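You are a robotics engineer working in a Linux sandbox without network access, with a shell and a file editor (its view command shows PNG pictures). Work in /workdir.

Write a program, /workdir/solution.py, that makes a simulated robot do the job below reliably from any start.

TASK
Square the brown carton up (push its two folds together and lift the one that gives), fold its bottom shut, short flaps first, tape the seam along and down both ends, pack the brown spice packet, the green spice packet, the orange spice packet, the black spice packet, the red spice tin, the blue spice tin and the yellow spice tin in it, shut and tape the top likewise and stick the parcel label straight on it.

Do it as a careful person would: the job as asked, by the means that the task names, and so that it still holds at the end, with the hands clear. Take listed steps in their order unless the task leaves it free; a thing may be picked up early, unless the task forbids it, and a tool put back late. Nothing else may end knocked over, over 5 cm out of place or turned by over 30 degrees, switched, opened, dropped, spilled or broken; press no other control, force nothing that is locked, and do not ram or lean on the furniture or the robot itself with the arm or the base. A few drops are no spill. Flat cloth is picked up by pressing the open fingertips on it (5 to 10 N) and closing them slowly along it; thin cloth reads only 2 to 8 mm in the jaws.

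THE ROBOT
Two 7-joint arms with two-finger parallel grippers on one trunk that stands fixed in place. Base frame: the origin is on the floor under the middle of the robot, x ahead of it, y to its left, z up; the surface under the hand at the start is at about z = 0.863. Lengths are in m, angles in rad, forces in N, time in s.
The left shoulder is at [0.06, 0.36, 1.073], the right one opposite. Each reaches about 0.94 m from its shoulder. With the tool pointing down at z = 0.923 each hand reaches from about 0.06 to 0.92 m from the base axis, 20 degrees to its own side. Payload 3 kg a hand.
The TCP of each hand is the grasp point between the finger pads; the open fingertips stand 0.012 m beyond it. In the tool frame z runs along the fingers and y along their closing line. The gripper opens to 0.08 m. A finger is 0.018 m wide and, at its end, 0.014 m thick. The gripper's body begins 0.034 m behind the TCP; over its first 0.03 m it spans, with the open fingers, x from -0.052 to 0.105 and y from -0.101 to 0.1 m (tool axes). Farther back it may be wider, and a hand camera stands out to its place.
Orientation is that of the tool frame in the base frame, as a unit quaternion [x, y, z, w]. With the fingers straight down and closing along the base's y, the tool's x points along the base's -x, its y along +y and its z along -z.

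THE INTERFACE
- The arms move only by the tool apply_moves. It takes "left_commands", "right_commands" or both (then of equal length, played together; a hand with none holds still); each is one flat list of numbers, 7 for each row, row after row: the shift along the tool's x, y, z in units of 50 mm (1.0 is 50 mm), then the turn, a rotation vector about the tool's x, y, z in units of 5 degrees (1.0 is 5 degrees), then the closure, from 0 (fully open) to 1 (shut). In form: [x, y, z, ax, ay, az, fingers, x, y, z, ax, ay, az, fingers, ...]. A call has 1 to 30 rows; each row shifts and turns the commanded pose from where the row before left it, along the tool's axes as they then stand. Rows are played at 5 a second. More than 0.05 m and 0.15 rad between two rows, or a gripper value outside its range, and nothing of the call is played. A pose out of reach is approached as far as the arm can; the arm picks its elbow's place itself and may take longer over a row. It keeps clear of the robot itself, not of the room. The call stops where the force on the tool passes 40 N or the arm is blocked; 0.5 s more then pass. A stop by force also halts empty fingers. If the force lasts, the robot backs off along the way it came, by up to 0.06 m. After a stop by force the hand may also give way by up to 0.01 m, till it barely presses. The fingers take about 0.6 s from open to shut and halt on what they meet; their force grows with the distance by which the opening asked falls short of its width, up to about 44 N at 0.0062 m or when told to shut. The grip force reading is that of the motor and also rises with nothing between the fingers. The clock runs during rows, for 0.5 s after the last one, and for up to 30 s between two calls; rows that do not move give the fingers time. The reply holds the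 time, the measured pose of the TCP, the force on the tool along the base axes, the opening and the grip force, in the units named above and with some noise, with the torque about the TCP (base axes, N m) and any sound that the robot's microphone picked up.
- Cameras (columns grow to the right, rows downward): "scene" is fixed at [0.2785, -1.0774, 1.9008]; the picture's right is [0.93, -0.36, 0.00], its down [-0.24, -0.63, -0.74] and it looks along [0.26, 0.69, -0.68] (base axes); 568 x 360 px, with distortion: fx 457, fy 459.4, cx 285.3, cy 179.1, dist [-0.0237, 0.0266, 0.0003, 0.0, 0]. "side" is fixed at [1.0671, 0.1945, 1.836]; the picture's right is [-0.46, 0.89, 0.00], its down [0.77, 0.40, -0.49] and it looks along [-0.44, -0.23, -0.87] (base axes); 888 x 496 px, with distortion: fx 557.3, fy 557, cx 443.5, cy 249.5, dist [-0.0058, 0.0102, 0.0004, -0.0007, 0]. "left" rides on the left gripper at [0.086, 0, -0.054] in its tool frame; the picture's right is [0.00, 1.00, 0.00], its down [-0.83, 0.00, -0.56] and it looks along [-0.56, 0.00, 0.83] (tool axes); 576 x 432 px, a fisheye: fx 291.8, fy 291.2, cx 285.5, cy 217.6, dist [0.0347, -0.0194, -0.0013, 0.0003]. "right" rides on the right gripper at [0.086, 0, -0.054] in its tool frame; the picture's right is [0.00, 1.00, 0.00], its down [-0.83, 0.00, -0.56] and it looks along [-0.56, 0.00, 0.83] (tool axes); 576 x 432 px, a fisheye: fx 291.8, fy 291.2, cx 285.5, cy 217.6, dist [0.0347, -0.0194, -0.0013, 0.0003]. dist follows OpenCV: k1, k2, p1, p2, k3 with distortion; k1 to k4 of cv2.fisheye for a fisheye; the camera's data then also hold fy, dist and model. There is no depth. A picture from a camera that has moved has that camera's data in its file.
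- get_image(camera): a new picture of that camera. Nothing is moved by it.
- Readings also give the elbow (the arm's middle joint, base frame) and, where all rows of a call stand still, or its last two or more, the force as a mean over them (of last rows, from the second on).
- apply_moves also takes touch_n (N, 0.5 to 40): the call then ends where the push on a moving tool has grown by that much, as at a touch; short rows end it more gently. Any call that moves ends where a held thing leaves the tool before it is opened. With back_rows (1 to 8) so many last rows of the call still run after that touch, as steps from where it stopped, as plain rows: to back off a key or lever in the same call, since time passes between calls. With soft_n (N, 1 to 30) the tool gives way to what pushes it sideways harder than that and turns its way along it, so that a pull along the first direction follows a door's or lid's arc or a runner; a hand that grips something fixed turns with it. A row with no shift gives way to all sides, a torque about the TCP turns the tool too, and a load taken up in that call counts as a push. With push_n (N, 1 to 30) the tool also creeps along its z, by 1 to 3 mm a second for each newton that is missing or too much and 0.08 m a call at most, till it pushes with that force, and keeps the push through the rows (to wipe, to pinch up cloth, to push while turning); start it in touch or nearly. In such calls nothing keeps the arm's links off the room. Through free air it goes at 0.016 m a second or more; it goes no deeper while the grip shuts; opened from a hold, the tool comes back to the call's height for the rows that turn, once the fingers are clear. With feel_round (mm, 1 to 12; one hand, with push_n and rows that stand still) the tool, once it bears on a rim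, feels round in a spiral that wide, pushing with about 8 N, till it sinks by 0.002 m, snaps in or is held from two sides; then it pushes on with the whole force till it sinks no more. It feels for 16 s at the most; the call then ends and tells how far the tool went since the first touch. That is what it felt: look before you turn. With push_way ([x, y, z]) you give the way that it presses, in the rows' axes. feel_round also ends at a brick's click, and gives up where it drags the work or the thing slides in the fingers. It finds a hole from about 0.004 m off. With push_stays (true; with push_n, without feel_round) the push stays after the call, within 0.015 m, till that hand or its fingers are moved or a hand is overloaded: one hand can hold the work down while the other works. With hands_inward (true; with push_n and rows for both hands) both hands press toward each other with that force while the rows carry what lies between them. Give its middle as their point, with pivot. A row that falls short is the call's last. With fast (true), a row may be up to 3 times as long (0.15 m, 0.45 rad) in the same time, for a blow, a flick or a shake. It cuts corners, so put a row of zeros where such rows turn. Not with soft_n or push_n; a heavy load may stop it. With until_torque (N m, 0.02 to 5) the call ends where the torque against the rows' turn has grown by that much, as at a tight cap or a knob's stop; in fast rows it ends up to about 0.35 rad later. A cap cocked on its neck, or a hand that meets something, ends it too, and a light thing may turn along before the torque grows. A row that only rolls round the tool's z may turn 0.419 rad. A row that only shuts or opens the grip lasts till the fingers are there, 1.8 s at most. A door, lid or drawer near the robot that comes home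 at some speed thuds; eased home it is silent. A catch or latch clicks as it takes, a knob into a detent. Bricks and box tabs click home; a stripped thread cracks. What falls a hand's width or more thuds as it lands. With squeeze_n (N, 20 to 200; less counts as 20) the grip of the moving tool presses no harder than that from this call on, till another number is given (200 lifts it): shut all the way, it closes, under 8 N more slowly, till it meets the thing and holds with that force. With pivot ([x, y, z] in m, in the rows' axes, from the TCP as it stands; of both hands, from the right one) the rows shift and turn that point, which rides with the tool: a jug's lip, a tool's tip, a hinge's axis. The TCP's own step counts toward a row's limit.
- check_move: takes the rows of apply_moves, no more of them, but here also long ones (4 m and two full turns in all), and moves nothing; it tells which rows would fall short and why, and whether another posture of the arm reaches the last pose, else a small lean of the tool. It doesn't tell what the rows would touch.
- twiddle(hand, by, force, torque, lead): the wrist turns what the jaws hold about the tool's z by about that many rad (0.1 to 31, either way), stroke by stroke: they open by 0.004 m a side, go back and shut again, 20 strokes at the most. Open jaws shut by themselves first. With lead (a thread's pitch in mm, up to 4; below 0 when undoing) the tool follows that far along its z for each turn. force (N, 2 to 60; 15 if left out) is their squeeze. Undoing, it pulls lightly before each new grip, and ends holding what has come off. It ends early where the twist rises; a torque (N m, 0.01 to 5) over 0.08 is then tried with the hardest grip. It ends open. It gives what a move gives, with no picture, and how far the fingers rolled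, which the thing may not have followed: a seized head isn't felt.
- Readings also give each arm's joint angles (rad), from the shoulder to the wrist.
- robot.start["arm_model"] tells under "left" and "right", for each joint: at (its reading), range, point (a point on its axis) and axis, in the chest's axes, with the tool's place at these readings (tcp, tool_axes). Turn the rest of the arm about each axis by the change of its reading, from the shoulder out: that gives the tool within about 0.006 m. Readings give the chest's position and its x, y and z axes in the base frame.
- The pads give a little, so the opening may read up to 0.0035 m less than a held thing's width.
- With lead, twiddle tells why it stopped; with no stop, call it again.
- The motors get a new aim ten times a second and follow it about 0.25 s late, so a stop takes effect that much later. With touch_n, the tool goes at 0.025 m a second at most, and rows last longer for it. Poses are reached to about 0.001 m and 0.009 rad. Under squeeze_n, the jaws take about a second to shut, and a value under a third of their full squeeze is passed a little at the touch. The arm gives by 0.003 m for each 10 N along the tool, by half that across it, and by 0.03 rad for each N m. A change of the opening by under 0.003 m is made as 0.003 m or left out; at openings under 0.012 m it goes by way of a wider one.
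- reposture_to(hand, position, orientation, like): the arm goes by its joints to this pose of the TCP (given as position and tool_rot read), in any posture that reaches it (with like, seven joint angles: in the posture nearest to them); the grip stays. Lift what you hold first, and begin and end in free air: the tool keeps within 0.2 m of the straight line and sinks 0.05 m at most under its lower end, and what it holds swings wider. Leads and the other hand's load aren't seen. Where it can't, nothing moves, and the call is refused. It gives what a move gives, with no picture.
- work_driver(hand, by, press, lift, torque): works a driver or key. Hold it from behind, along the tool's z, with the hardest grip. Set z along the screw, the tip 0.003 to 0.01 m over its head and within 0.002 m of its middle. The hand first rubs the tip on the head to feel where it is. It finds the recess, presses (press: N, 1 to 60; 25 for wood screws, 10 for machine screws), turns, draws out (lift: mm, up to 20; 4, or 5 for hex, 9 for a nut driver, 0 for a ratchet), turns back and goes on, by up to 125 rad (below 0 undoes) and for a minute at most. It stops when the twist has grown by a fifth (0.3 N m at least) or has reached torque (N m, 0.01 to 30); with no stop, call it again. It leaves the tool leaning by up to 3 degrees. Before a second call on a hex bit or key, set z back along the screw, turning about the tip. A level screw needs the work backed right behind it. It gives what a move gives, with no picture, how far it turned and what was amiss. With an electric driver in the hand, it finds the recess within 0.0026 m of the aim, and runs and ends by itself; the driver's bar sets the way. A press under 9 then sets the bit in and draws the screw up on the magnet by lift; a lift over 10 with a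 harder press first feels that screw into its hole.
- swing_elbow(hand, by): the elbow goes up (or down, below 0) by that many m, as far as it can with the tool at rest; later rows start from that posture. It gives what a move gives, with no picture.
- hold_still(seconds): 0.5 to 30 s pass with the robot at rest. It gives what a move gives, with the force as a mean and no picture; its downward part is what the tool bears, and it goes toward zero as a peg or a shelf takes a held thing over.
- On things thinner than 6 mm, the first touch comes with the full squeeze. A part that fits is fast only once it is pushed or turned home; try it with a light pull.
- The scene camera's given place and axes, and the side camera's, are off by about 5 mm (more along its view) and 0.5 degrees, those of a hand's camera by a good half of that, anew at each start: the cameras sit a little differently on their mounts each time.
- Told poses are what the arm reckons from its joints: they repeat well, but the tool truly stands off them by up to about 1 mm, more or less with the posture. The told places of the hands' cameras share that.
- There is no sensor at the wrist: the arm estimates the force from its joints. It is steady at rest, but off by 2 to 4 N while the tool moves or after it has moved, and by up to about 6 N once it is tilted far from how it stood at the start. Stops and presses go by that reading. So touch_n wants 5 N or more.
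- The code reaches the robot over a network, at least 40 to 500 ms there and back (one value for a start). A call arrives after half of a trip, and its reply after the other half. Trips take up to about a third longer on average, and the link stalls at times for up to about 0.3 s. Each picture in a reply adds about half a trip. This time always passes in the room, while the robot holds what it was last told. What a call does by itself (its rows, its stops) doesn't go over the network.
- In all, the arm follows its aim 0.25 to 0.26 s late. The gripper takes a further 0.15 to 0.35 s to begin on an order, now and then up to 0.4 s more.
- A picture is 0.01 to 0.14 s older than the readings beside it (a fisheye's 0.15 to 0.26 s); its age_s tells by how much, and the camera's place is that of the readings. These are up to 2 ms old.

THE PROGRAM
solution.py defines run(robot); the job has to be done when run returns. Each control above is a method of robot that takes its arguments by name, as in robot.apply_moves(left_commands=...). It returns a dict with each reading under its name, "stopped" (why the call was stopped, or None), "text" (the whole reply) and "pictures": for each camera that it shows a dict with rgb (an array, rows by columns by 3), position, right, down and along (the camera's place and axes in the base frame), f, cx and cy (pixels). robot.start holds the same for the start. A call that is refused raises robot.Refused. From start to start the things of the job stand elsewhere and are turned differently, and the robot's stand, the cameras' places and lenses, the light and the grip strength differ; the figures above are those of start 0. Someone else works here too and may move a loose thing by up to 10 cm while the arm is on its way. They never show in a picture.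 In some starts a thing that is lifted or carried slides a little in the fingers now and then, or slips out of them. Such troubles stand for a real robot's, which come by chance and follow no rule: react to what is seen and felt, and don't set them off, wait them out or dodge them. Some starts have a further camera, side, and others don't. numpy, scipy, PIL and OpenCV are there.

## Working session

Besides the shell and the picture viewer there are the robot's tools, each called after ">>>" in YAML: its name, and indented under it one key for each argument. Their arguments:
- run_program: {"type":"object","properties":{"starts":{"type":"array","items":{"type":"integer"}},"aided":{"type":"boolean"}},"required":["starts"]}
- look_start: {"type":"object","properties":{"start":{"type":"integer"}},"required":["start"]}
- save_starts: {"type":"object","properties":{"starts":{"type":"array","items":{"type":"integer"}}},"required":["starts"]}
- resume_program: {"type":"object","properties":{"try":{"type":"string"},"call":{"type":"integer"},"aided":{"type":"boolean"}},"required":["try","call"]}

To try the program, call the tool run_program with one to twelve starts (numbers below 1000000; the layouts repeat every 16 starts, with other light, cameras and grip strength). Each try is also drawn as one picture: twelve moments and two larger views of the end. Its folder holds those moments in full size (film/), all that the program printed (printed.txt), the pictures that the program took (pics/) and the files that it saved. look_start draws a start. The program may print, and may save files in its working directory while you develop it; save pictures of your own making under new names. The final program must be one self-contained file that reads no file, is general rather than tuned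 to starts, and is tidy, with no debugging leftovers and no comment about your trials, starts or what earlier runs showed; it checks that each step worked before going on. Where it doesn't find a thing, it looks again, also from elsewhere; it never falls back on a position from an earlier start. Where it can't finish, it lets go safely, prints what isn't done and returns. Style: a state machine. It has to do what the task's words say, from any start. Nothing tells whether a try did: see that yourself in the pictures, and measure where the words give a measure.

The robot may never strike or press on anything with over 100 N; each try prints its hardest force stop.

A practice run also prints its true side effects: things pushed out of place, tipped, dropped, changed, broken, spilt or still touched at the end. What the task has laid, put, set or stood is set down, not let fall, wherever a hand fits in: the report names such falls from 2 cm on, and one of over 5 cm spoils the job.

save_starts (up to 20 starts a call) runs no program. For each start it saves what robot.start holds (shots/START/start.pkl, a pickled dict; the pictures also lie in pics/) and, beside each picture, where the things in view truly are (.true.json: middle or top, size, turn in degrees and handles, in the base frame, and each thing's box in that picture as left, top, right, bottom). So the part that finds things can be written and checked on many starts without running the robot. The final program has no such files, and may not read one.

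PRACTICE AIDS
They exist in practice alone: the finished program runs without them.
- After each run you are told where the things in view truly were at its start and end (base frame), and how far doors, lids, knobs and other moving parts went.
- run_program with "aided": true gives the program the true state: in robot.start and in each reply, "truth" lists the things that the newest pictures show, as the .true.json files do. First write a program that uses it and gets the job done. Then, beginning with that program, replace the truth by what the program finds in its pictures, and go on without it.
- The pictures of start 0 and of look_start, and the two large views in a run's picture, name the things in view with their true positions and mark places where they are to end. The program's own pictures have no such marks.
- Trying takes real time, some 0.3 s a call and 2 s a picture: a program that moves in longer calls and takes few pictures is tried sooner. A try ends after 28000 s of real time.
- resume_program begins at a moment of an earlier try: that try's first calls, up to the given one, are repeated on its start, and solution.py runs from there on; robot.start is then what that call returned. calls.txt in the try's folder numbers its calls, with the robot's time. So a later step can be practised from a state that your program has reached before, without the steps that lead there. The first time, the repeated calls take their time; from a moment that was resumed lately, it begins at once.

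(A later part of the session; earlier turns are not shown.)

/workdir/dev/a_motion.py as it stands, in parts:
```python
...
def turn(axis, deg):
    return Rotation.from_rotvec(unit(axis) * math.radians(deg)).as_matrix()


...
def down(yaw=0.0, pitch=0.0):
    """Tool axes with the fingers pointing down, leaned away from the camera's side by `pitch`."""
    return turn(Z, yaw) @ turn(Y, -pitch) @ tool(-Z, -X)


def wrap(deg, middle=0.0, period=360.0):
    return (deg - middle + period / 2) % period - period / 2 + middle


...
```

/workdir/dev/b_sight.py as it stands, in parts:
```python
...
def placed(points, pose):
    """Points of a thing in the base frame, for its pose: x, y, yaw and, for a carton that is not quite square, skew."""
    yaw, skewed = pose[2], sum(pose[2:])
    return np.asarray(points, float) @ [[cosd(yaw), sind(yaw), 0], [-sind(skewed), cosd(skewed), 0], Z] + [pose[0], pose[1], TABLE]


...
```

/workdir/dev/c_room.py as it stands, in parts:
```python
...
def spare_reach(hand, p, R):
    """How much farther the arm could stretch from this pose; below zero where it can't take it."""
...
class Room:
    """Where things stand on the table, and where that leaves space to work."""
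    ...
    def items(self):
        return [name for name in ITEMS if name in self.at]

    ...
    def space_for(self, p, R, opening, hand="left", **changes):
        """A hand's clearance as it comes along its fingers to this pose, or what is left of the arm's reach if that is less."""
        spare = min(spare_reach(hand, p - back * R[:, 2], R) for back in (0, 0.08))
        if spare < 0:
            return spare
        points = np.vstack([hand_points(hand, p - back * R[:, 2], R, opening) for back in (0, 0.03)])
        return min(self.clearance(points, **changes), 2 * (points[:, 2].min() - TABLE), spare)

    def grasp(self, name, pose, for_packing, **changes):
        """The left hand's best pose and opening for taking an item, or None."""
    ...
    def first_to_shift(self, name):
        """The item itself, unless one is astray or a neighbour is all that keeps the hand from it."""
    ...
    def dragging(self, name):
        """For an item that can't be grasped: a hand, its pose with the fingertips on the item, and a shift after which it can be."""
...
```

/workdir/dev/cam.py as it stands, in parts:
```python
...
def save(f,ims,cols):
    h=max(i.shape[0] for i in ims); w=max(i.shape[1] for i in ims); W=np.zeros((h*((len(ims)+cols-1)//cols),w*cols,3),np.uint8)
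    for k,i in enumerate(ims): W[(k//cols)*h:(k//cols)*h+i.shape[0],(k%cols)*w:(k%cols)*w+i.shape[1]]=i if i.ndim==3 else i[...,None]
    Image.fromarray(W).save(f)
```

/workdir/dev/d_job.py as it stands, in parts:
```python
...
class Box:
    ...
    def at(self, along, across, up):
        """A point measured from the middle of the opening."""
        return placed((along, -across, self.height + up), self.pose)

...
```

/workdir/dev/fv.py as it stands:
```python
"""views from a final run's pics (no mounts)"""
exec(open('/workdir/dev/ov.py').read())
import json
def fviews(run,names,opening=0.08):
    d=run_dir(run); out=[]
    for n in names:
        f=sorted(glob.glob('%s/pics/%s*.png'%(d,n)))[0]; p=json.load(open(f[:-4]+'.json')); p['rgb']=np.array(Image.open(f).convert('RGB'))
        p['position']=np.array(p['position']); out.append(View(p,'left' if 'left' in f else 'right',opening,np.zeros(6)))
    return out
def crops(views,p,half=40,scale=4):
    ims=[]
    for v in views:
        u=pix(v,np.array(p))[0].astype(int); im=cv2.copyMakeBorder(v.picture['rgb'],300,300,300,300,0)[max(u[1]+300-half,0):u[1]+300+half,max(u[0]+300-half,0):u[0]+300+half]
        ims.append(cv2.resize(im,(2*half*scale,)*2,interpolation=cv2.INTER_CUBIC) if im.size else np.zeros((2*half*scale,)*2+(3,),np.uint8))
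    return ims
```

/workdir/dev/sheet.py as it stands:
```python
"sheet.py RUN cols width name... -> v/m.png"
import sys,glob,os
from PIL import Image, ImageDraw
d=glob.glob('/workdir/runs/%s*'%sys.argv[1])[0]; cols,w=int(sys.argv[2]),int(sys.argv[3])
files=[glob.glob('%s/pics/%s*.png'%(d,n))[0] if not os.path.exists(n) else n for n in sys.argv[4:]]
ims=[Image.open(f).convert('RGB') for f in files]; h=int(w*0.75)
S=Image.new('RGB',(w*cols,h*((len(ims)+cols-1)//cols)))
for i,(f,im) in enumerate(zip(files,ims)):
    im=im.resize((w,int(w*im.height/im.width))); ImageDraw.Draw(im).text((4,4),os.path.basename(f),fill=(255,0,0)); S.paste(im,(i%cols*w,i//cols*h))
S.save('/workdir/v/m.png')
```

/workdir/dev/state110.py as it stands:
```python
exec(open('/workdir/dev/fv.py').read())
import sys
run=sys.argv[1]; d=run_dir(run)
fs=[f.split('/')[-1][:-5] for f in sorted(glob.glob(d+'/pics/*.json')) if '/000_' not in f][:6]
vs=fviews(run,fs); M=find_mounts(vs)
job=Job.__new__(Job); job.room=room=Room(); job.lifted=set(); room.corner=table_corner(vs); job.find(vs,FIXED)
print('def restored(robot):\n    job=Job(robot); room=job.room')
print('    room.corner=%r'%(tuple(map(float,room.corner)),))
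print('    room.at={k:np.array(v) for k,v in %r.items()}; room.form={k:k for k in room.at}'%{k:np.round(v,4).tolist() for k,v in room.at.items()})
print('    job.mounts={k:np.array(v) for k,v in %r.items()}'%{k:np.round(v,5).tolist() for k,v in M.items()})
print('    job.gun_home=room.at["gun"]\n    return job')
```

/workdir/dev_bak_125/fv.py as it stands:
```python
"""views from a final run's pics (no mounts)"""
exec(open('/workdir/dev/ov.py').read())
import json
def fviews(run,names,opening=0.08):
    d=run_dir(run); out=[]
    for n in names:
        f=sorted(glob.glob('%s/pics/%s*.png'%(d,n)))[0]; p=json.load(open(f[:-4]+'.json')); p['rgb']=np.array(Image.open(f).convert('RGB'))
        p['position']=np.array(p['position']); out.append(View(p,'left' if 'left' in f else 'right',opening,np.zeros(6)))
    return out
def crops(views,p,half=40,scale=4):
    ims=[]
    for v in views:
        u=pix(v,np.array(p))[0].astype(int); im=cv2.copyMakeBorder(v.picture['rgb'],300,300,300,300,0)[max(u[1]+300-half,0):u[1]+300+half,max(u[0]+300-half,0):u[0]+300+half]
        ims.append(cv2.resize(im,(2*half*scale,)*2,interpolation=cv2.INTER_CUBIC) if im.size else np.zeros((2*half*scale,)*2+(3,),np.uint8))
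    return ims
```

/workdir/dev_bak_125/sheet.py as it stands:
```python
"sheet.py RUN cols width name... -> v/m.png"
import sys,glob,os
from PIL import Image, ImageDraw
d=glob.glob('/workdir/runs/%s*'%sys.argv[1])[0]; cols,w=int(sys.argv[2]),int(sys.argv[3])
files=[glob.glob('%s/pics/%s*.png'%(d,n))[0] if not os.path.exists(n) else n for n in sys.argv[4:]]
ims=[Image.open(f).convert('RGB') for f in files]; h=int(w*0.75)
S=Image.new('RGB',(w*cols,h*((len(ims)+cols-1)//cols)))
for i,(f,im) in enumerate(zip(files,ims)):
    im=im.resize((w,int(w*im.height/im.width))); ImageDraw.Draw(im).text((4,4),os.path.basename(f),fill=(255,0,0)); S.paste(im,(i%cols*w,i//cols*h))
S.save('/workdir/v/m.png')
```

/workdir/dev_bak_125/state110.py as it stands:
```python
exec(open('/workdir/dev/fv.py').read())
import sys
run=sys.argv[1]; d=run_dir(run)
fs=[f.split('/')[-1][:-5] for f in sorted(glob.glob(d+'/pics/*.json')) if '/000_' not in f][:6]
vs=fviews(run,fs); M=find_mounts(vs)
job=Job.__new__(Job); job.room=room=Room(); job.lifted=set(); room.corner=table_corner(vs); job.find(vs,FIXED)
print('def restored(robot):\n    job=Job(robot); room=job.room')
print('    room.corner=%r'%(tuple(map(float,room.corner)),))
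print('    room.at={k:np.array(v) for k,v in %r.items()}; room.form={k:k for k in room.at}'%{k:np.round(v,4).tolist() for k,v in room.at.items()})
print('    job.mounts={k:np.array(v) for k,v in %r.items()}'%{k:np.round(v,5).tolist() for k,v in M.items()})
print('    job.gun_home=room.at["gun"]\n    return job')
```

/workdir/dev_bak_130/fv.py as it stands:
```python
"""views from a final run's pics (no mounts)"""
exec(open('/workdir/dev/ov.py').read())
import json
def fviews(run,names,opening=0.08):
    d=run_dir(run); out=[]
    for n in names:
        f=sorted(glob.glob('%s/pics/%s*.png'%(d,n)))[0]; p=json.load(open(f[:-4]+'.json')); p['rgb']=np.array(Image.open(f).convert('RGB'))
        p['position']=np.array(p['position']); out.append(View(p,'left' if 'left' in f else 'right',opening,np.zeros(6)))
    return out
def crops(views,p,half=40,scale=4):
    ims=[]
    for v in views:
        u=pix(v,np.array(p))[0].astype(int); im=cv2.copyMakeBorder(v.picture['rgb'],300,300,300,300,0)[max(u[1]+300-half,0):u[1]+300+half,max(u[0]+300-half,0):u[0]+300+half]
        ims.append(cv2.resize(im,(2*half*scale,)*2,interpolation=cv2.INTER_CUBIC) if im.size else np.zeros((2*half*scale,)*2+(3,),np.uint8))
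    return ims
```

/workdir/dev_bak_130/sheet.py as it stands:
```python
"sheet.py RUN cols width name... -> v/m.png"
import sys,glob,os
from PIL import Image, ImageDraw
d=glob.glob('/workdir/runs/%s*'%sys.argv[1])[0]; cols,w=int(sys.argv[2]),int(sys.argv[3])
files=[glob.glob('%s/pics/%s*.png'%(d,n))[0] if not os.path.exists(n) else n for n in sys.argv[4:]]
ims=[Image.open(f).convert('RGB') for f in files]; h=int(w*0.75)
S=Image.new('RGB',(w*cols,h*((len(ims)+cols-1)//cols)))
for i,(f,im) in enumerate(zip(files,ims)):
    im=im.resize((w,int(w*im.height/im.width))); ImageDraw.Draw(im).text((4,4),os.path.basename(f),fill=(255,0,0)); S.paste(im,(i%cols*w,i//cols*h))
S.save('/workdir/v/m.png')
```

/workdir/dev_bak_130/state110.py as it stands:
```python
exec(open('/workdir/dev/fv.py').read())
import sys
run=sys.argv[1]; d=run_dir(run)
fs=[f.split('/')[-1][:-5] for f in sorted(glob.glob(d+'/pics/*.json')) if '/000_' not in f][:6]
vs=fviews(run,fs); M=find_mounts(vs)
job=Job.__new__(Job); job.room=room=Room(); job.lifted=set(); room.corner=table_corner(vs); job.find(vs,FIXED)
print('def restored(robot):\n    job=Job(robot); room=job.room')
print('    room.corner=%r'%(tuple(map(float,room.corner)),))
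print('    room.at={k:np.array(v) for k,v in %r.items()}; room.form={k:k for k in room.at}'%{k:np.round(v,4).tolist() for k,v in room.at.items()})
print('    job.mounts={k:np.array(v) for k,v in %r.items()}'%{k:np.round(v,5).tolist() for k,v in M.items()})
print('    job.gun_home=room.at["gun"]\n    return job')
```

```bash
cd /workdir; cat dev/c_room.py
```

```text
# ---------------------------------------------------------------- room to move

# The bulk of a thing: upright boxes with rounded corners, as (x0, x1, y0, y1, top, radius) in its own axes.
BULK = {
    **{name: [(-0.035, 0.035, -0.022, 0.022, 0.038, 0)] for name in ITEMS[:4]},
    **{name: [(-0.024, 0.024, -0.024, 0.024, 0.039, 0.024)] for name in TINS},
    "gun": [(-0.067, 0.09, -0.012, 0.012, 0.044, 0), (0.0785, 0.1845, -0.026, 0.08, 0.055, 0.053),
            (0.16, 0.25, -0.046, 0.004, 0.056, 0.012)],
    "feeder": [(-0.028, 0.08, -0.059, 0.059, 0.076, 0), (-0.057, 0.057, -0.038, 0.038, 0.076, 0)],
    "leaflet": [(h / 2 - 0.02, 0.19, -0.21, 0.21, h, 0) for h in np.linspace(0.038, 0.266, 7)],
    "flat": [(-0.206, 0.206, -0.1355, 0.1355, 0.01, 0)],
    "open": [(-0.127, 0.127, -0.092, 0.092, 0.192, 0)],
}


def distance(points, bulk, pose):
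    """From each point to a thing of that bulk and pose; below zero inside it. Poses may be given as arrays."""
    c, s = np.cos(np.radians(pose[2])), np.sin(np.radians(pose[2]))
    dx, dy = points[..., 0] - pose[0], points[..., 1] - pose[1]
    x, y, least = c * dx + s * dy, c * dy - s * dx, np.inf
    for x0, x1, y0, y1, top, radius in bulk:
        u, v = abs(x - (x0 + x1) / 2) - (x1 - x0) / 2 + radius, abs(y - (y0 + y1) / 2) - (y1 - y0) / 2 + radius
        beside = np.hypot(np.maximum(u, 0), np.maximum(v, 0)) + np.minimum(np.maximum(u, v), 0) - radius
        least = np.minimum(least, np.maximum(beside, points[..., 2] - TABLE - top))
    return least


def lattice(x0, x1, y0, y1, z0, z1, step=0.018):
    sides = [np.linspace(a, b, math.ceil((b - a) / step) + 1) for a, b in ((x0, x1), (y0, y1), (z0, z1))]
    return np.array(list(itertools.product(*sides)))


@functools.cache
def outline(name):
    points = np.vstack([lattice(*part[:4], 0, 0, 0.006) for part in BULK[name]])
    return points[abs(distance(points, BULK[name], (0, 0, 0))) < 0.003]


def rim(name, pose):
    """Points round the foot of a thing."""
    return placed(outline(name), pose)


PALM = np.vstack([lattice(-0.013, 0.013, -0.1, 0.1, -0.034, -0.034), lattice(-0.021, 0.021, -0.1, 0.1, -0.105, -0.06),
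                  lattice(-0.052, -0.052, -0.016, 0.016, -0.085, -0.041), lattice(0.075, 0.105, -0.015, 0.015, -0.085, -0.047),
                  *(drum(0, 0, 0.047, z, z - 0.025) for z in (-0.105, -0.155))])


def hand_points(hand, p, R, opening):
    """Points on a hand and on the wrist's housing, which stands out toward the shoulder."""
    fingers = [(x, k * (opening / 2 + y), z) for x in (-0.009, 0.009) for k in (-1, 1)
               for y, z in ((0, 0.012), (0.014, 0.012), (0.019, -0.012), (0.026, -0.03))]
    back = R.T @ (SHOULDER[hand] - p)
    housing = placed(lattice(0.05, 0.13, -0.13, 0.13, -0.16, -0.16, 0.03), (0, 0, heading(back))) - TABLE * Z
    return p + np.vstack([fingers, PALM, housing]) @ R.T


def spare_reach(hand, p, R):
    """How much farther the arm could stretch from this pose; below zero where it can't take it."""
    wrist = p - 0.21 * R[:, 2] - SHOULDER[hand]
    along = wrist @ R[:, 2]
    stretch = math.hypot(np.linalg.norm(wrist - along * R[:, 2]) - 0.088, along)
    turned = split(hand, p, R)[6] - easy_yaw(hand, p)
    return 0.72 - stretch if stretch > 0.2 and abs(turned) < 153 else -1.0


def in_reach(hand, p, R):
    return spare_reach(hand, p, R) > 0.012


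def reachable(hand, p, R):
    """This position, drawn toward the shoulder as far as it takes to reach it."""
    way = unit((SHOULDER[hand] - p) * [1, 1, 0])
    return next((p + back * way for back in np.arange(0, 0.3, 0.01) if in_reach(hand, p + back * way, R)), p)


# Where the arms do each part of the work with ease, as the carton's pose.
STAND_AT, SHUT_AT, PACK_AT = (0.5, 0.0, 90.0), (0.538, 0.02, 176.0), (0.52, -0.05, 143.0)
TURNING = [(-0.158, 0.158, -0.158, 0.158, 1, 0.158)]
SQUARING = [(-0.212, 0.212, -0.142, 0.142, 1, 0), (-0.24, 0.24, -0.046, 0.046, 1, 0)]
FIXED = ("gun", "feeder", "leaflet")
LANE_OFFSET = 0.012
GUN_GRIP, GUN_TOOL, ROLLER = np.array([0.067, 0.0, 0.025]), down(0, 13), np.array([0.2355, -0.032, 0.029])
# For each way that the gun may lie: places along it, and heights, at which it can be gripped and slid.
HOLDS = {"gun": [(x, 0.047) for x in (0.055, 0.035, 0, -0.04)], "gun upside down": [(x, 0.04) for x in (0.035, 0, -0.04)],
         **dict.fromkeys(ON_EDGE, [(-0.045, 0.021), (0.11, 0.095)]), "gun with its handle up": [(0.033, 0.205)]}
ROLL_TOP = {"gun": (0.1315, 0.027, 0.055), "gun upside down": (0.1315, -0.027, 0.057), **dict.fromkeys(ON_EDGE, (0.11, 0, 0.106))}


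def gun_in_the_open(yaw):
    """The tape gun's pose in the middle of the free space between the carton and the label's feeder."""
    return np.array([0.49 - 0.09 * cosd(yaw), -0.3 - 0.09 * sind(yaw), yaw])


class Room:
    """Where things stand on the table, and where that leaves space to work."""

    def __init__(self):
        self.at, self.form, self.corner = {}, {}, None

    def items(self):
        return [name for name in ITEMS if name in self.at]

    def is_round(self, name):
        return name in TINS and self.form[name] != "on its side"

    def rise(self, name):
        """How much higher than usual an item's top is."""
        return {**RAISED, "on its end": 0.032}.get(self.form[name], 0)

    def astray(self):
        """An item that lies on another or stands on its end, if there is one."""
        return next(filter(self.rise, self.items()), None)

    def is_under(self, name, others):
        """Whether one of the other items has fallen onto this one's place."""
        return name in self.items() and any(self.form[other] in RAISED and math.dist(self.at[other][:2], self.at[name][:2]) < 0.055
                                            for other in others)

    def on_table(self, points):
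        """How far points lie within the table's near and left edges."""
        return -distance(points, [(0, 2, -2, 0, 1, 0)], self.corner)

    def region(self, name, form, unknown):
        """The cells of the table in which a thing can lie that way, leaving aside the `unknown` things."""
        x, y, within = AREA[..., 0], AREA[..., 1], self.on_table(AREA)
        if form in RAISED:
            return np.any([distance(AREA, BULK[other], self.at[other]) < 0.035 for other in self.items() if other != name], axis=0)
        if name not in ITEMS:
            return (within > 0.04) & (x > (0.6 if name == "leaflet" else 0)) & (y < (-0.2 if name == "feeder" else 1))
        free = [distance(AREA, BULK[other], self.at[other]) > 0.01
                for other in (*FIXED, "open", *ITEMS) if other in self.at and other not in unknown]
        return np.all([within > 0.005, x < 1.02, y > -0.3, *free], axis=0)

    def clearance(self, points, **changes):
        """How near some points come to any thing; `changes` gives other poses for things, or None to leave them out."""
        return min(distance(points, BULK[name], pose).min() for name, pose in {**self.at, **changes}.items() if pose is not None)

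    def space_for(self, p, R, opening, hand="left", **changes):
        """A hand's clearance as it comes along its fingers to this pose, or what is left of the arm's reach if that is less."""
        spare = min(spare_reach(hand, p - back * R[:, 2], R) for back in (0, 0.08))
        if spare < 0:
            return spare
        points = np.vstack([hand_points(hand, p - back * R[:, 2], R, opening) for back in (0, 0.03)])
        return min(self.clearance(points, **changes), 2 * (points[:, 2].min() - TABLE), spare)

    def grasp(self, name, pose, for_packing, **changes):
        """The left hand's best pose and opening for taking an item, or None."""
        tin, best = self.is_round(name), (-np.inf, None)
        if for_packing:
            ways = itertools.product(range(0, 360, 15 if tin else 180), (0,), (0,), (0 if tin else LANE_OFFSET,))
        else:
            ways = itertools.product(range(0, 360, 15) if tin else (0, 25, 90, 155, 180, 205, 270, 335),
                                     sorted(range(-50, 51, 10), key=abs), (0, 10, -10),
                                     (0,) if name in TINS or self.form[name] == "on its end" else (0, 0.02, -0.02, 0.028, -0.028))
        for twist, pitch, roll, offset in ways:
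            R, askew = down(pose[2] + twist, pitch) @ turn(X, roll), 0 if tin else abs(wrap(twist, 0, 180))
            opening = 0.066 if tin else 0.08 if askew else 0.062
            height = self.rise(name) + (0.031 if for_packing or abs(pitch) > 40 else 0.026)
            p = placed((0, 0, height), pose) - offset * turn(Z, pose[2] + twist) @ X
            effort = abs(pitch) / 3000 + abs(roll) / 1000 + abs(offset) / 4 + (0.012 if askew else 0)
            effort += abs(wrap(pose[2] + twist - easy_yaw("left", p))) / 50000
            if 0.016 - effort > best[0] and not (askew and offset) and (in_reach("left", p, R) or not for_packing):
                space = self.space_for(p, R, opening, **{name: None, **changes})
                if space > 0.004 and min(space, 0.016) - effort > best[0]:
                    best = min(space, 0.016) - effort, (p, R, opening)
        return best[1]

    def is_free(self, name, path):
        """Whether the left hand can carry that item through these poses."""
        keys = [split("left", *pose) for pose in path]
        return all(self.space_for(*join(key), 0.05, **{name: None}) > 0.003 for a, b in zip(keys, keys[1:]) for key in np.linspace(a, b, 7))

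    def first_to_shift(self, name):
        """The item itself, unless one is astray or a neighbour is all that keeps the hand from it."""
        name = self.astray() or name
        others = [other for other in self.items() if other != name]
        if self.grasp(name, self.at[name], False):
            return name
        grasp = self.grasp(name, self.at[name], False, **dict.fromkeys(others))
        if grasp is None:
            return name
        return min(others, key=lambda other: distance(hand_points("left", *grasp), BULK[other], self.at[other]).min())

    def pressing(self, hand, name, top):
        """Poses with the shut fingertips on that point of a thing, the best first."""
        tips, poses = block(-0.009, 0.009, -0.014, 0.014, 0.012, 0.012), []
        for yaw, pitch, roll in itertools.product(range(0, 360, 20), (-14, 0, 14), range(-40, 41, 10)):
            R = down(yaw, pitch) @ turn(X, roll)
            corners = tips @ R.T
            p = placed(top, self.at[name]) - corners[corners[:, 2] < corners[:, 2].min() + 0.001].mean(0)
            if (space := self.space_for(p, R, 0, hand, **{name: None})) > 0.004:
                poses.append((min(space, 0.02) - (abs(roll) + abs(pitch)) / 1e4, p, R))
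        return [pose[1:] for pose in sorted(poses, key=lambda pose: -pose[0])]

    def dragging(self, name):
        """For an item that can't be grasped: a hand, its pose with the fingertips on the item, and a shift after which it can be."""
        pose, poses = self.at[name], self.pressing("left", name, (0, 0, 0.039 + self.rise(name)))[:10]
        for length, way in itertools.product((0.09, 0.05), heading([0.55, 0.3] - pose[:2]) + np.array([0, 25, -25, 50, -50, 75, -75])):
            steps = np.linspace(0.3, 1, 4)[:, None] * length * (turn(Z, way) @ X)
            free = all(self.clearance(rim(name, pose + step), **{name: None}) > 0.003 for step in steps)
            if free and self.grasp(name, pose + steps[-1], False):
                for p, R in poses:
                    if all(self.space_for(p + step, R, 0, **{name: None}) > 0.002 for step in steps):
                        return "left", p, R, steps[-1]
        return None

    def making_way(self, name):
        """A pose of the open carton that leaves the hand clearly more room at this item, or None."""
        start, rims = self.at["open"], {other: rim(other, pose) for other, pose in self.at.items() if other != "open"}
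        best = (distance(rims[name], BULK["open"], start).min() + 0.015, None)
        for shift in itertools.product(np.arange(-0.08, 0.081, 0.01), np.arange(-0.08, 0.081, 0.01), (-15, 0, 15)):
            path = np.linspace(start, np.add(PACK_AT, shift), 6)
            gain = min(distance(rims[name], BULK["open"], path[-1]).min(), 0.085) - 0.1 * np.linalg.norm((path[-1] - start) * [1, 1, 0.002])
            if gain > best[0] and self.on_table(rim("open", path[-1])).min() > 0.02:
                gaps = [distance(points[:, None], BULK["open"], path.T).min(0) for points in rims.values()]
                if all(gap.min() > min(gap[0], 0.01) - 0.002 for gap in gaps):
                    best = gain, path[-1]
        return best[1]

    @staticmethod
    def leeway(points, path):
        """How far some points keep from the flat carton on this path, and from the work that follows."""
        turning = min(distance(points, TURNING, at).min() for at in (STAND_AT, SHUT_AT, PACK_AT))
        if path is None:
            return turning
        return min(turning, distance(points, SQUARING, path[-1]).min(), distance(points[:, None], BULK["flat"], path.T).min() - 0.008)

    def parking(self, name, grasp, path):
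        """A pose out of the way at which an item so grasped can be set down and later taken up, and the hand's pose for it.

        One that stood on its end is set down leaning past its balance."""
        old, drop, spots = self.at[name], RAISED.get(self.form[name], 0), []
        held = grasp[1] @ turn(Y, -45 * (self.form[name] == "on its end"))
        for x, y, yaw in itertools.product(np.arange(0.29, 0.74, 0.02), np.arange(0.11, 0.52, 0.02),
                                           (0,) if self.is_round(name) else (0, 45, 90, 135)):
            points = rim(name, (x, y, yaw))
            space = min(self.clearance(points, **{name: None, "flat": None}), self.leeway(points, path) + 0.02, self.on_table(points).min())
            if space > 0.015 and self.leeway(points, path) > 0.008 and math.dist((x, y), old[:2]) > 0.04:
                spots.append((min(space, 0.045) - 0.02 * math.dist((x, y), old[:2]), (x, y, yaw)))
        for _, (x, y, yaw) in sorted(spots, reverse=True):
            if self.grasp(name, (x, y, yaw), True, open=self.at.get("open", PACK_AT), flat=None):
                for twist in sorted(wrap(yaw - old[2] + np.arange(0, 360, 30 if self.is_round(name) else 180)), key=abs):
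                    p, R = turn(Z, twist) @ (grasp[0] - [*old[:2], drop]) + [x, y, 0], turn(Z, twist) @ held
                    outward = R[:, 2] @ unit((p - SHOULDER["left"]) * [1, 1, 0])
                    if outward < 0.55 and self.space_for(p, R, grasp[2], **{name: None}) > 0.008:
                        return np.array([x, y, yaw]), p, R
        return None

    def can_take_gun(self, pose, space=0.003):
        hands = [hand_points("right", placed(GUN_GRIP + ahead * X, pose), turn(Z, pose[2]) @ GUN_TOOL, 0.05)
                 for ahead in (-0.015, -0.005, 0.005)]
        return self.clearance(np.vstack(hands), gun=None, open=None) > space

    def gun_stand(self, home):
        """The pose nearest to the tape gun's own at which the right hand has room to take it."""
        shifts = sorted(itertools.product(np.arange(-0.1, 0.05, 0.01), np.arange(-0.1, 0.1, 0.01), (0,)), key=np.linalg.norm)
        return next((pose for pose in home + shifts if all(self.can_take_gun(pose + 0.006 * k * Y, 0.008) for k in (-1, 0, 1))
                     and self.clearance(rim("gun", pose), gun=None) > 0.005 and self.leeway(rim("gun", pose), None) > 0), home)

    def gun_rim(self, pose):
        return placed(outline("gun") * [1, {"gun": 1, "gun upside down": -1}.get(self.form["gun"], 0.55), 1], pose)

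    def gun_slide(self, goal, hand="right"):
        """The hand, its poses and its opening for sliding the tape gun there, if that can be done. Wide turns are made in the open."""
        start = self.at["gun"]
        yaws = np.linspace(start[2], wrap(goal[2], start[2]), 8)
        turning = [gun_in_the_open(yaw) for yaw in yaws] if np.ptp(yaws) > 25 else []
        poses, best = [*turning, (*goal[:2], yaws[-1])], (-np.inf, None)
        poses = [*np.linspace(start, poses[0], 5, endpoint=False), *poses]
        if min(distance(self.gun_rim(pose), BULK["open"], self.at["open"]).min() for pose in poses[1:]) < 0:
            return None
        for (x, height), twist, pitch, roll in itertools.product(HOLDS[self.form["gun"]], (0, 180), (0, 25, -25), (0, 12, -12)):
            steps = [(placed((x, 0, height), pose), down(pose[2] + twist, pitch) @ turn(X, roll)) for pose in poses]
            opening = 0.05 if height < 0.05 else 0.08
            spaces = [self.clearance(hand_points(hand, *step, opening), gun=None) for step in steps]
            free = np.cumprod([in_reach(hand, p, R) and space > -0.002 and (hand == "right" or p[1] > -0.15)
                               for (p, R), space in zip(steps, spaces)])
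            merit = min(*spaces, 0.004) + 0.01 * free.mean() + x / 100 - (abs(pitch) + 2 * abs(roll)) / 100
            if free[5] and merit > best[0]:
                best = merit, (hand, steps[:free.sum()], opening)
        return best[1]

    def gun_shifts(self):
        """The best straight shifts for getting the tape gun toward the open."""
        pose = self.at["gun"]
        way = ([0.54, -0.32, 0] - placed(ROLL_TOP[self.form["gun"]], pose)) * [1, 1, 0]

        def cost(shift):
            rims = [self.gun_rim(pose + t * shift) for t in np.linspace(0.2, 1, 5)]
            rubbing = sum(max(0.01 - self.clearance(points, gun=None), 0) for points in rims)
            return np.linalg.norm(way - shift) + 3 * rubbing - 3 * min(self.on_table(rims[-1]).min(), 0)
        shifts = [length * turn(Z, angle) @ unit(way) for length in (0.04, 0.1, 0.17, 0.24) for angle in range(-90, 91, 15)]
        return sorted(shifts, key=cost)[:8]

    def gun_dragging(self, shifts):
        """A hand, its pose with the shut fingertips on the tape gun's roll, and the first of these shifts that it has room for."""
        poses = [(hand, *pose) for hand in ("right", "left") for pose in self.pressing(hand, "gun", ROLL_TOP[self.form["gun"]])]
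        for shift, (hand, p, R) in itertools.product(shifts, poses):
            if all(self.space_for(p + t * shift, R, 0, hand, gun=None) > 0.002 for t in np.linspace(1, 0.2, 5)):
                return hand, p, R, shift
        return None

    def righting_place(self):
        """The pose in the open, turned no more than it need be, at which the fallen tape gun can be laid the right way up."""
        yaw = self.at["gun"][2]
        if self.form["gun"] in ON_EDGE:
            poses = [gun_in_the_open(yaw + twist) for twist in sorted(range(-180, 180, 10), key=abs)]
            return next((pose for pose in poses if all(self.gun_tipping(pose + twist * Z) for twist in (-10, 0, 10))), poses[0])
        return gun_in_the_open(wrap(0, yaw, 180))

    def gun_tipping(self, pose):
        """The right hand's poses for tipping the tape gun by its roll onto its plate, if there is room for that."""
        k = ON_EDGE[self.form["gun"]][0]
        edge, top = placed((0.11, -k * 0.027, 0), pose), placed((0.11, 0, 0.095), pose)
        turns = [turn(turn(Z, pose[2]) @ X, k * angle) for angle in range(0, 51, 10)]
        steps = [(edge + Q @ (top - edge), Q @ down(pose[2])) for Q in turns]
        steps.append((steps[-1][0] - 0.08 * steps[-1][1][:, 2], steps[-1][1]))
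        fall = placed(lattice(0.05, 0.24, -0.19, 0, 0.02, 0.02) * [1, k, 1], pose)
        points = np.vstack([fall, *(hand_points("right", *step, 0.08) for step in steps)])
        free = min(self.clearance(points, gun=None), self.on_table(fall).min()) > 0.005
        return steps if free and all(in_reach("right", *step) for step in steps) else None

    def squaring_room(self, pose):
        """The least space between the fixed things and the carton or the right hand while it is squared there."""
        e = turn(Z, pose[2]) @ X
        hands = [hand_points("right", placed((x, 0, 0.015), pose), turn(np.cross(Z, e), -6) @ tool(-Z, e), 0.05) for x in (0.205, 0.226)]
        return min(distance(np.vstack([*hands, rim("flat", pose)]), BULK[name], self.at[name]).min() for name in FIXED)

    def ready(self, pose):
        """Whether the flat carton can be squared where it lies."""
        return 0.575 < pose[0] < 0.64 and -0.12 < pose[1] < 0.1 and -109 < pose[2] < -78 and self.squaring_room(pose) > 0.006

    def slide_path(self):
        """The flat carton's way to a pose at which it can be squared, clear of the fixed things and of most items."""
        start, t = self.at["flat"], np.linspace(0, 1, 15)[:, None]
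        if self.ready(start):
            return start[None]
        fixed = np.vstack([rim(name, self.at[name]) for name in FIXED])[::2, None]
        rims = [rim(name, self.at[name])[::2] for name in self.items()]
        wanted = np.minimum(distance(fixed, BULK["flat"], start).min() - 0.002 + 0.08 * t[:, 0], 0.018)
        best = (np.inf, None)
        for goal in itertools.product((0.59, 0.61, 0.625), np.arange(-0.1, 0.09, 0.02), (-103, -94, -85)):
            if self.squaring_room(goal) > 0.016:
                lost = [self.leeway(r, np.array([goal])) < 0.008 for r in rims]
                for bow in itertools.product((0, -0.03, 0.03, -0.06), (0, 0.03, -0.03, 0.06), (0,)):
                    path = start + (goal - start) * np.hstack([t, t, t * t * (3 - 2 * t)]) + np.sin(np.pi * t) ** 0.7 * bow
                    cost = 3 * np.linalg.norm(np.diff(path * [1, 1, 0.002], axis=0), axis=1).sum() + abs(goal[1])
                    if cost + sum(lost) < best[0] and (distance(fixed, BULK["flat"], path.T).min(0) >= wanted).all():
                        cost += sum(gone or self.leeway(r, path) < 0.008 for r, gone in zip(rims, lost))
                        best = min(best, (cost, path), key=lambda b: b[0])
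        return best[1]
```

```bash
cd /workdir; sed -n 330,420p dev/d_job.py
```

```text
    def park(self, name, path=None):
        """Sets an item out of the way, or first shifts whatever keeps the hand from it."""
        room = self.room
        name = room.first_to_shift(name)
        grasp = room.grasp(name, room.at[name], False)
        if grasp and room.parking(name, grasp, path):
            grasp = self.pick(name, False)
            pose, p, R = room.parking(name, grasp, path) or (room.at[name], *grasp[:2])
            self.set_down(p, R, grasp[2])
            room.at[name] = pose
            if not room.rise(name):
                return
        elif "open" in room.at and (aside := room.making_way(name)) is not None:
            self.carry(aside)
        else:
            self.drag(name, room.dragging(name))
        self.find_again("left", [name])

    def drag(self, name, plan):
        """Draws a thing under the fingertips to where it can be grasped."""
        if plan is None:
            raise Trouble(f"there is no room to shift: {name}")
        arms, (hand, p, R, shift) = self.arms, plan
        arms.travel(**{hand: [(*above(hand, p - 0.1 * R[:, 2], R, 0.3), 0.0), (p - 0.08 * R[:, 2],), (p - 0.02 * R[:, 2] + 0.008 * Z,)]})
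        arms.trim(hand)
        if arms.move(**{hand: [(p + 0.008 * Z,), (p - 0.012 * Z,)]}, speed=0.015, touch_n=5):
            p = arms.aim[hand][0]
            arms.move(**{hand: [(), (), (p + shift,)]}, speed=0.045, push_n=7 if name in ITEMS else 12, push_way=(R.T @ -Z).tolist())
        arms.move(**{hand: [(arms.aim[hand][0] + 0.02 * Z - 0.04 * R[:, 2],)]})
        arms.move(**{hand: [above(hand, *arms.aim[hand], 0.3)]})

    # ------------------------------------------------------------ from the flat carton to the standing one

    def clear(self):
        """Shifts one item that is in the way of the work, or that could not be packed from where it lies."""
        room = self.room
        if self.attempt:
            self.find_again("left", ITEMS)
        self.path = room.slide_path()
        if self.path is None:
            raise Trouble("there is no room to square the carton")
        for name in ITEMS:
            alone = {**dict.fromkeys(ITEMS), "flat": None, "open": PACK_AT}
            in_the_way = room.leeway(rim(name, room.at[name]), self.path) < (0.008 if len(self.path) > 1 else 0)
            if room.astray() or in_the_way or not room.grasp(name, room.at[name], True, **alone):
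                self.park(name, self.path)
                return "clear"
        return "slide" if len(self.path) > 1 else "square"

    def find_flat(self):
        self.room.at["flat"] = self.find_carton({0: SHAPES["flat"]}, self.room.at["flat"])[0]
        return self.room.at["flat"]

    def slide(self):
        """Draws the flat carton along its path under two fingertips. Small circles on the way let it turn with them."""
        arms, start = self.arms, self.room.at["flat"]
        if math.dist(self.find_flat()[:2], start[:2]) > 0.008:
            return "clear"
        yaw = wrap(self.path[:, 2].mean() + 90, 70, 180) - self.path[:, 2].mean()
        poses = np.vstack([self.path[0], *(np.linspace(a, b, 2 + int(max(abs(b - a) / [0.007, 0.007, 1])))[1:]
                                           for a, b in zip(self.path, self.path[1:]))])
        circles = [min(0.007, 0.002 * i, 0.002 * (len(poses) - 1 - i)) * turn(Z, 72 * i) @ X for i in range(len(poses))]
        steps = [(placed((0, 0, 0.0255), pose) + circle, down(pose[2] + yaw)) for pose, circle in zip(poses, circles)]
        arms.travel(right=[(steps[0][0] + 0.15 * Z, steps[0][1], 0.08), (steps[0][0] + 0.02 * Z,)])
        if not arms.move(right=[(steps[0][0] - 0.012 * Z,)], touch_n=6):
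            raise Trouble("the hand did not meet the flat carton")
        level = (arms.aim["right"][0][2] - steps[0][0][2]) * Z
        arms.move(right=[()] * 3 + [(p + level, R) for p, R in steps[1:]] + [()] * 2, speed=0.1, push_n=10)
        arms.move(right=[(arms.aim["right"][0] + 0.15 * Z,)])
        self.room.at["flat"] = self.path[-1]
        self.find_flat()
        return "clear"

    def square(self):
        """Pushes the two folds together and lifts the one that gives, then bends the creases so that it stays open."""
        arms, flat = self.arms, self.find_flat()
        if not self.room.ready(flat):
            return "clear"
        e = turn(Z, flat[2]) @ X
        middle, across = placed((-0.0045, 0, 0), flat), np.cross(Z, e)

        def folds(angle, bite, up=0.0):
            """The hands at the folds for that angle of the walls. Late on, the left fold is lifted to leave its hand room."""
            lift, lean, early = (np.interp(angle, (2, 47, 62, 80, 100, 128), values) for values in
                                 ((0, 0.003, 0.018, 0.05, 0.082, 0.118), (0, 0, 12, 21, 33, 52), (1, 1, 0.5, 0, 0, 0)))
            rock = math.degrees(math.asin(lift / 0.2395))
            left = (0.0375 - 0.2395 * cosd(rock) - 0.012 * cosd(lean) + bite) * e
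            left[2] = max(lift + 0.0035 - 0.012 * sind(lean), 0.0135 + min(lift, 0.0015) + 0.009 * sind(lean))
            right = (0.0495 + 0.171 * cosd(angle - rock) - 0.0054 * early - bite) * e
            right[2] = 0.0015 + 0.171 * sind(angle - rock) + 0.008 * early
            return {"left": (middle + left + up * Z, turn(across, -lean) @ tool(-Z, -e), 0.05),
```

```bash
cd /workdir; python3 - <<'EOF'
from PIL import Image, ImageDraw
S=Image.new('RGB',(5*340,2*300))
for i,(s,a,b) in enumerate([(126,'408_right','416_left'),(127,'415_right','423_left'),(130,'426_right','435_left'),(131,'462_right','470_left'),(134,'410_right','420_left')]):
    for j,n in enumerate((a,b)):
        im=Image.open(f'runs/131_start{s}/pics/{n}.png').convert('RGB').crop((170,0,420,220)).resize((340,300),Image.LANCZOS); ImageDraw.Draw(im).text((4,4),f'{s} {n}',fill=(255,0,0)); S.paste(im,(340*i,300*j))
S.save('v/m.png')
EOF
```

```text
(no output)
```

View /workdir/v/m.png

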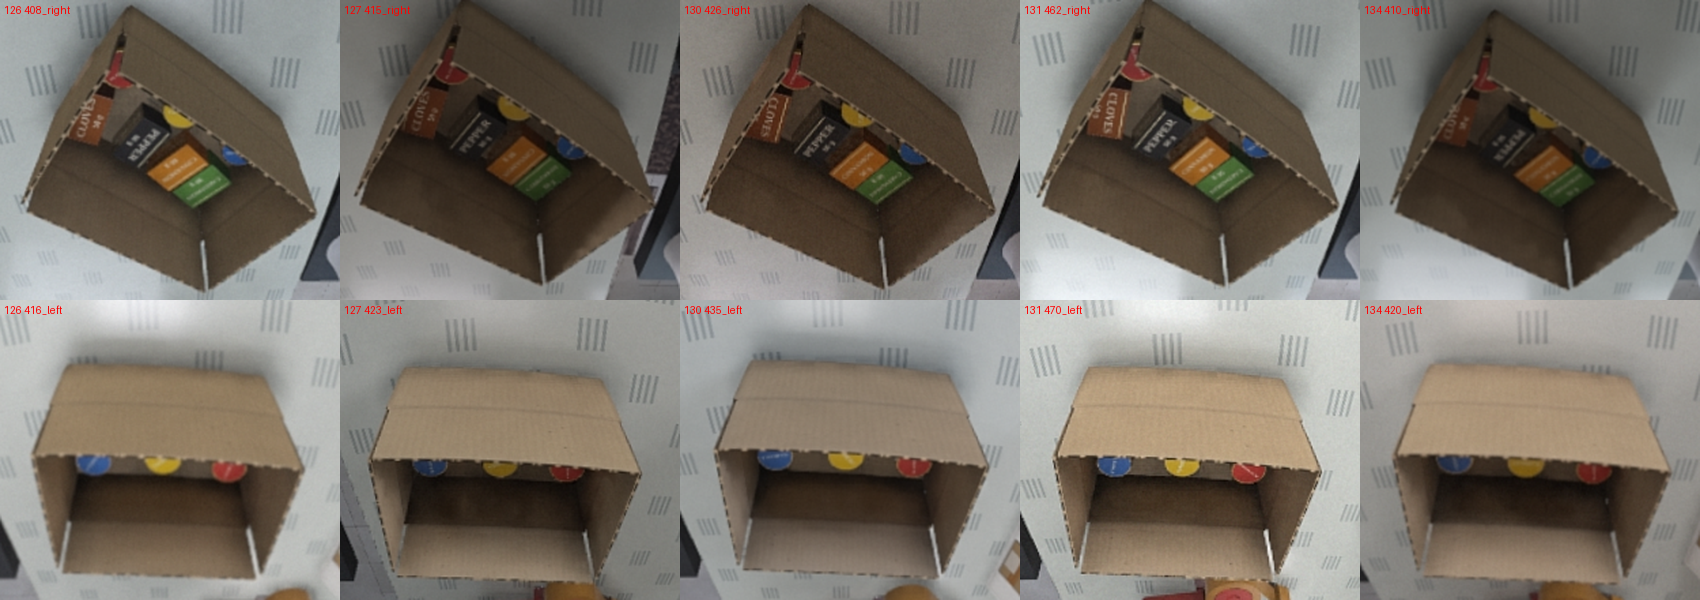

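```bash
cd /workdir; ls runs/131_start135/pics | grep png | head -30 | tr '\n' ' '; head -32 runs/131_start135/calls.txt | tr '\n' ';'; python3 dev/state110.py 131_start135 > /tmp/st135.txt; cat /tmp/st135.txt; ls runs/131_start135/film
```

```text
000_left.png 000_right.png 000_scene.png 000_side.png 002_left.png 003_right.png 006_left.png 007_right.png 009_left.png 010_right.png 013_left.png 020_left.png 023_left.png 031_left.png 033_left.png 036_left.png 038_left.png 046_left.png 048_left.png 051_left.png 053_left.png 061_left.png 063_left.png 066_left.png 068_left.png 075_left.png 078_left.png 080_left.png 082_left.png 089_left.png 1 2.6 s apply_moves;2 2.7 s get_image;3 2.9 s get_image;4 5.3 s apply_moves;5 5.4 s get_image;6 5.5 s get_image;7 9.4 s apply_moves;8 9.4 s get_image;9 9.6 s get_image;10 35.7 s apply_moves;11 35.8 s get_image;12 37.8 s apply_moves;13 39.9 s apply_moves;14 41.5 s apply_moves;15 42.3 s apply_moves;16 45.5 s apply_moves;17 45.6 s get_image;18 48.0 s apply_moves;19 48.1 s get_image;20 55.9 s apply_moves;21 57.9 s apply_moves;22 58.7 s apply_moves;23 59.5 s apply_moves;24 61.9 s apply_moves;25 62.0 s get_image;26 64.4 s apply_moves;27 64.5 s get_image;28 68.4 s apply_moves;29 68.4 s get_image;30 70.9 s apply_moves;31 71.0 s get_image;32 79.3 s apply_moves;def restored(robot):
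    job=Job(robot); room=job.room
    room.corner=(0.2443906483277527, 0.5088390816456038, 2.0)
    room.at={k:np.array(v) for k,v in {'gun': [0.5563, -0.3477, 10.1013], 'leaflet': [0.8559, -0.0009, -6.5576], 'feeder': [0.7856, -0.4816, -7.4209]}.items()}; room.form={k:k for k in room.at}
    job.mounts={k:np.array(v) for k,v in {'left': [-0.00167, 0.00353, -0.00201, 0.0064, 0.00032, 0.0003], 'right': [0.00233, -0.00173, -0.0052, 0.00419, 0.00328, -0.00093]}.items()}
    job.gun_home=room.at["gun"]
    return job
00_0s.png
01_36s.png
02_56s.png
03_68s.png
04_92s.png
05_110s.png
06_137s.png
07_160s.png
08_200s.png
09_226s.png
10_272s.png
11_301s.png
```

```bash
cd /workdir; python3 dev/sheet.py 131_start135 3 576 000_side 020_left 023_left; cat > /tmp/t.py <<'EOF'
exec(open('/workdir/dev/fv.py').read())
room=Room(); room.corner=(0.2443906483277527, 0.5088390816456038, 2.0)
room.at={k:np.array(v) for k,v in {'gun': [0.5563, -0.3477, 10.1013], 'leaflet': [0.8559, -0.0009, -6.5576], 'feeder': [0.7856, -0.4816, -7.4209],
 'flat':[0.656,0.013,-88],'brown':[0.707,0.298,-91],'green':[0.984,0.297,25],'orange':[0.767,0.422,178],'black':[0.664,0.414,-151],'red':[0.626,0.216,27],'blue':[0.478,0.198,113],'yellow':[0.567,0.301,73]}.items()}; room.form={k:k for k in room.at}
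print(room.grasp('green',room.at['green'],False), room.first_to_shift('green'), room.dragging('green'))
pose=room.at['green']; out=[]
for twist,pitch,roll,offset,height in itertools.product(range(0,360,5),range(-70,71,10),(0,10,-10,20,-20),(0,0.02,-0.02,0.028,-0.028),(0.026,0.031)):
    if min(abs(wrap(twist,0,180)),abs(wrap(twist-90,0,180)))>30: continue
    R=down(pose[2]+twist,pitch)@turn(X,roll); p=placed((0,0,height),pose)-offset*turn(Z,pose[2]+twist)@X
    s=spare_reach('left',p,R)
    if s>-0.02: out.append((round(s,4),round(room.space_for(p,R,0.062,green=None),4),twist,pitch,roll,offset,height))
print(len(out)); 
for o in sorted(out,key=lambda o:-o[1])[:25]: print(o)
print()
for o in sorted([o for o in out if o[2]%180==0 and abs(o[3])<=50 and abs(o[4])<=10],key=lambda o:-o[0])[:8]: print(o)
EOF
python3 /tmp/t.py
```

```text
None green None
3878
(0.0075, np.float64(0.0068), 295, 30, -20, 0.028, 0.031)
(0.0087, np.float64(0.0068), 300, 30, -20, 0.028, 0.031)
(0.0055, 0.0055, 290, 30, -20, 0.028, 0.031)
(0.0029, 0.0029, 160, -30, -20, -0.028, 0.031)
(0.0029, 0.0029, 340, 30, 20, 0.028, 0.031)
(0.0026, 0.0026, 285, 30, -20, 0.028, 0.031)
(0.0019, 0.0019, 300, 30, -20, 0.02, 0.031)
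(0.0121, np.float64(0.0015), 155, -40, -10, -0.02, 0.031)
(0.0115, np.float64(0.0012), 155, -40, -10, -0.02, 0.026)
(0.0016, np.float64(0.0012), 155, -30, -10, -0.028, 0.026)
(0.0019, np.float64(0.0012), 155, -30, -10, -0.028, 0.031)
(0.0016, np.float64(0.0012), 335, 30, 10, 0.028, 0.026)
(0.0019, np.float64(0.0012), 335, 30, 10, 0.028, 0.031)
(0.0011, 0.0011, 295, 30, -20, 0.02, 0.031)
(0.0058, np.float64(0.001), 165, -30, -20, -0.028, 0.031)
(0.0058, np.float64(0.001), 345, 30, 20, 0.028, 0.031)
(0.0194, np.float64(0.0005), 155, -40, -10, -0.028, 0.026)
(0.02, np.float64(0.0005), 155, -40, -10, -0.028, 0.031)
(0.0002, 0.0002, 170, -30, -20, -0.02, 0.031)
(0.0002, 0.0002, 350, 30, 20, 0.02, 0.031)
(-0.0, -0.0, 155, -50, -20, 0, 0.031)
(-0.0, -0.0, 160, -70, -20, 0, 0.026)
(-0.0, -0.0, 280, 60, -10, 0.02, 0.031)
(-0.0, -0.0, 300, 50, -10, 0, 0.031)
(-0.0, -0.0, 335, 50, 20, 0, 0.031)

(0.0246, np.float64(-0.0427), 0, 50, 10, 0.028, 0.031)
(0.0246, np.float64(-0.0221), 180, -50, -10, -0.028, 0.031)
(0.0239, np.float64(-0.0527), 0, 50, 10, 0.028, 0.026)
(0.0239, np.float64(-0.0237), 180, -50, -10, -0.028, 0.026)
(0.0178, np.float64(-0.0427), 0, 50, 10, 0.02, 0.031)
(0.0178, np.float64(-0.0226), 180, -50, -10, -0.02, 0.031)
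(0.0171, np.float64(-0.0527), 0, 50, 10, 0.02, 0.026)
(0.0171, np.float64(-0.0231), 180, -50, -10, -0.02, 0.026)
```

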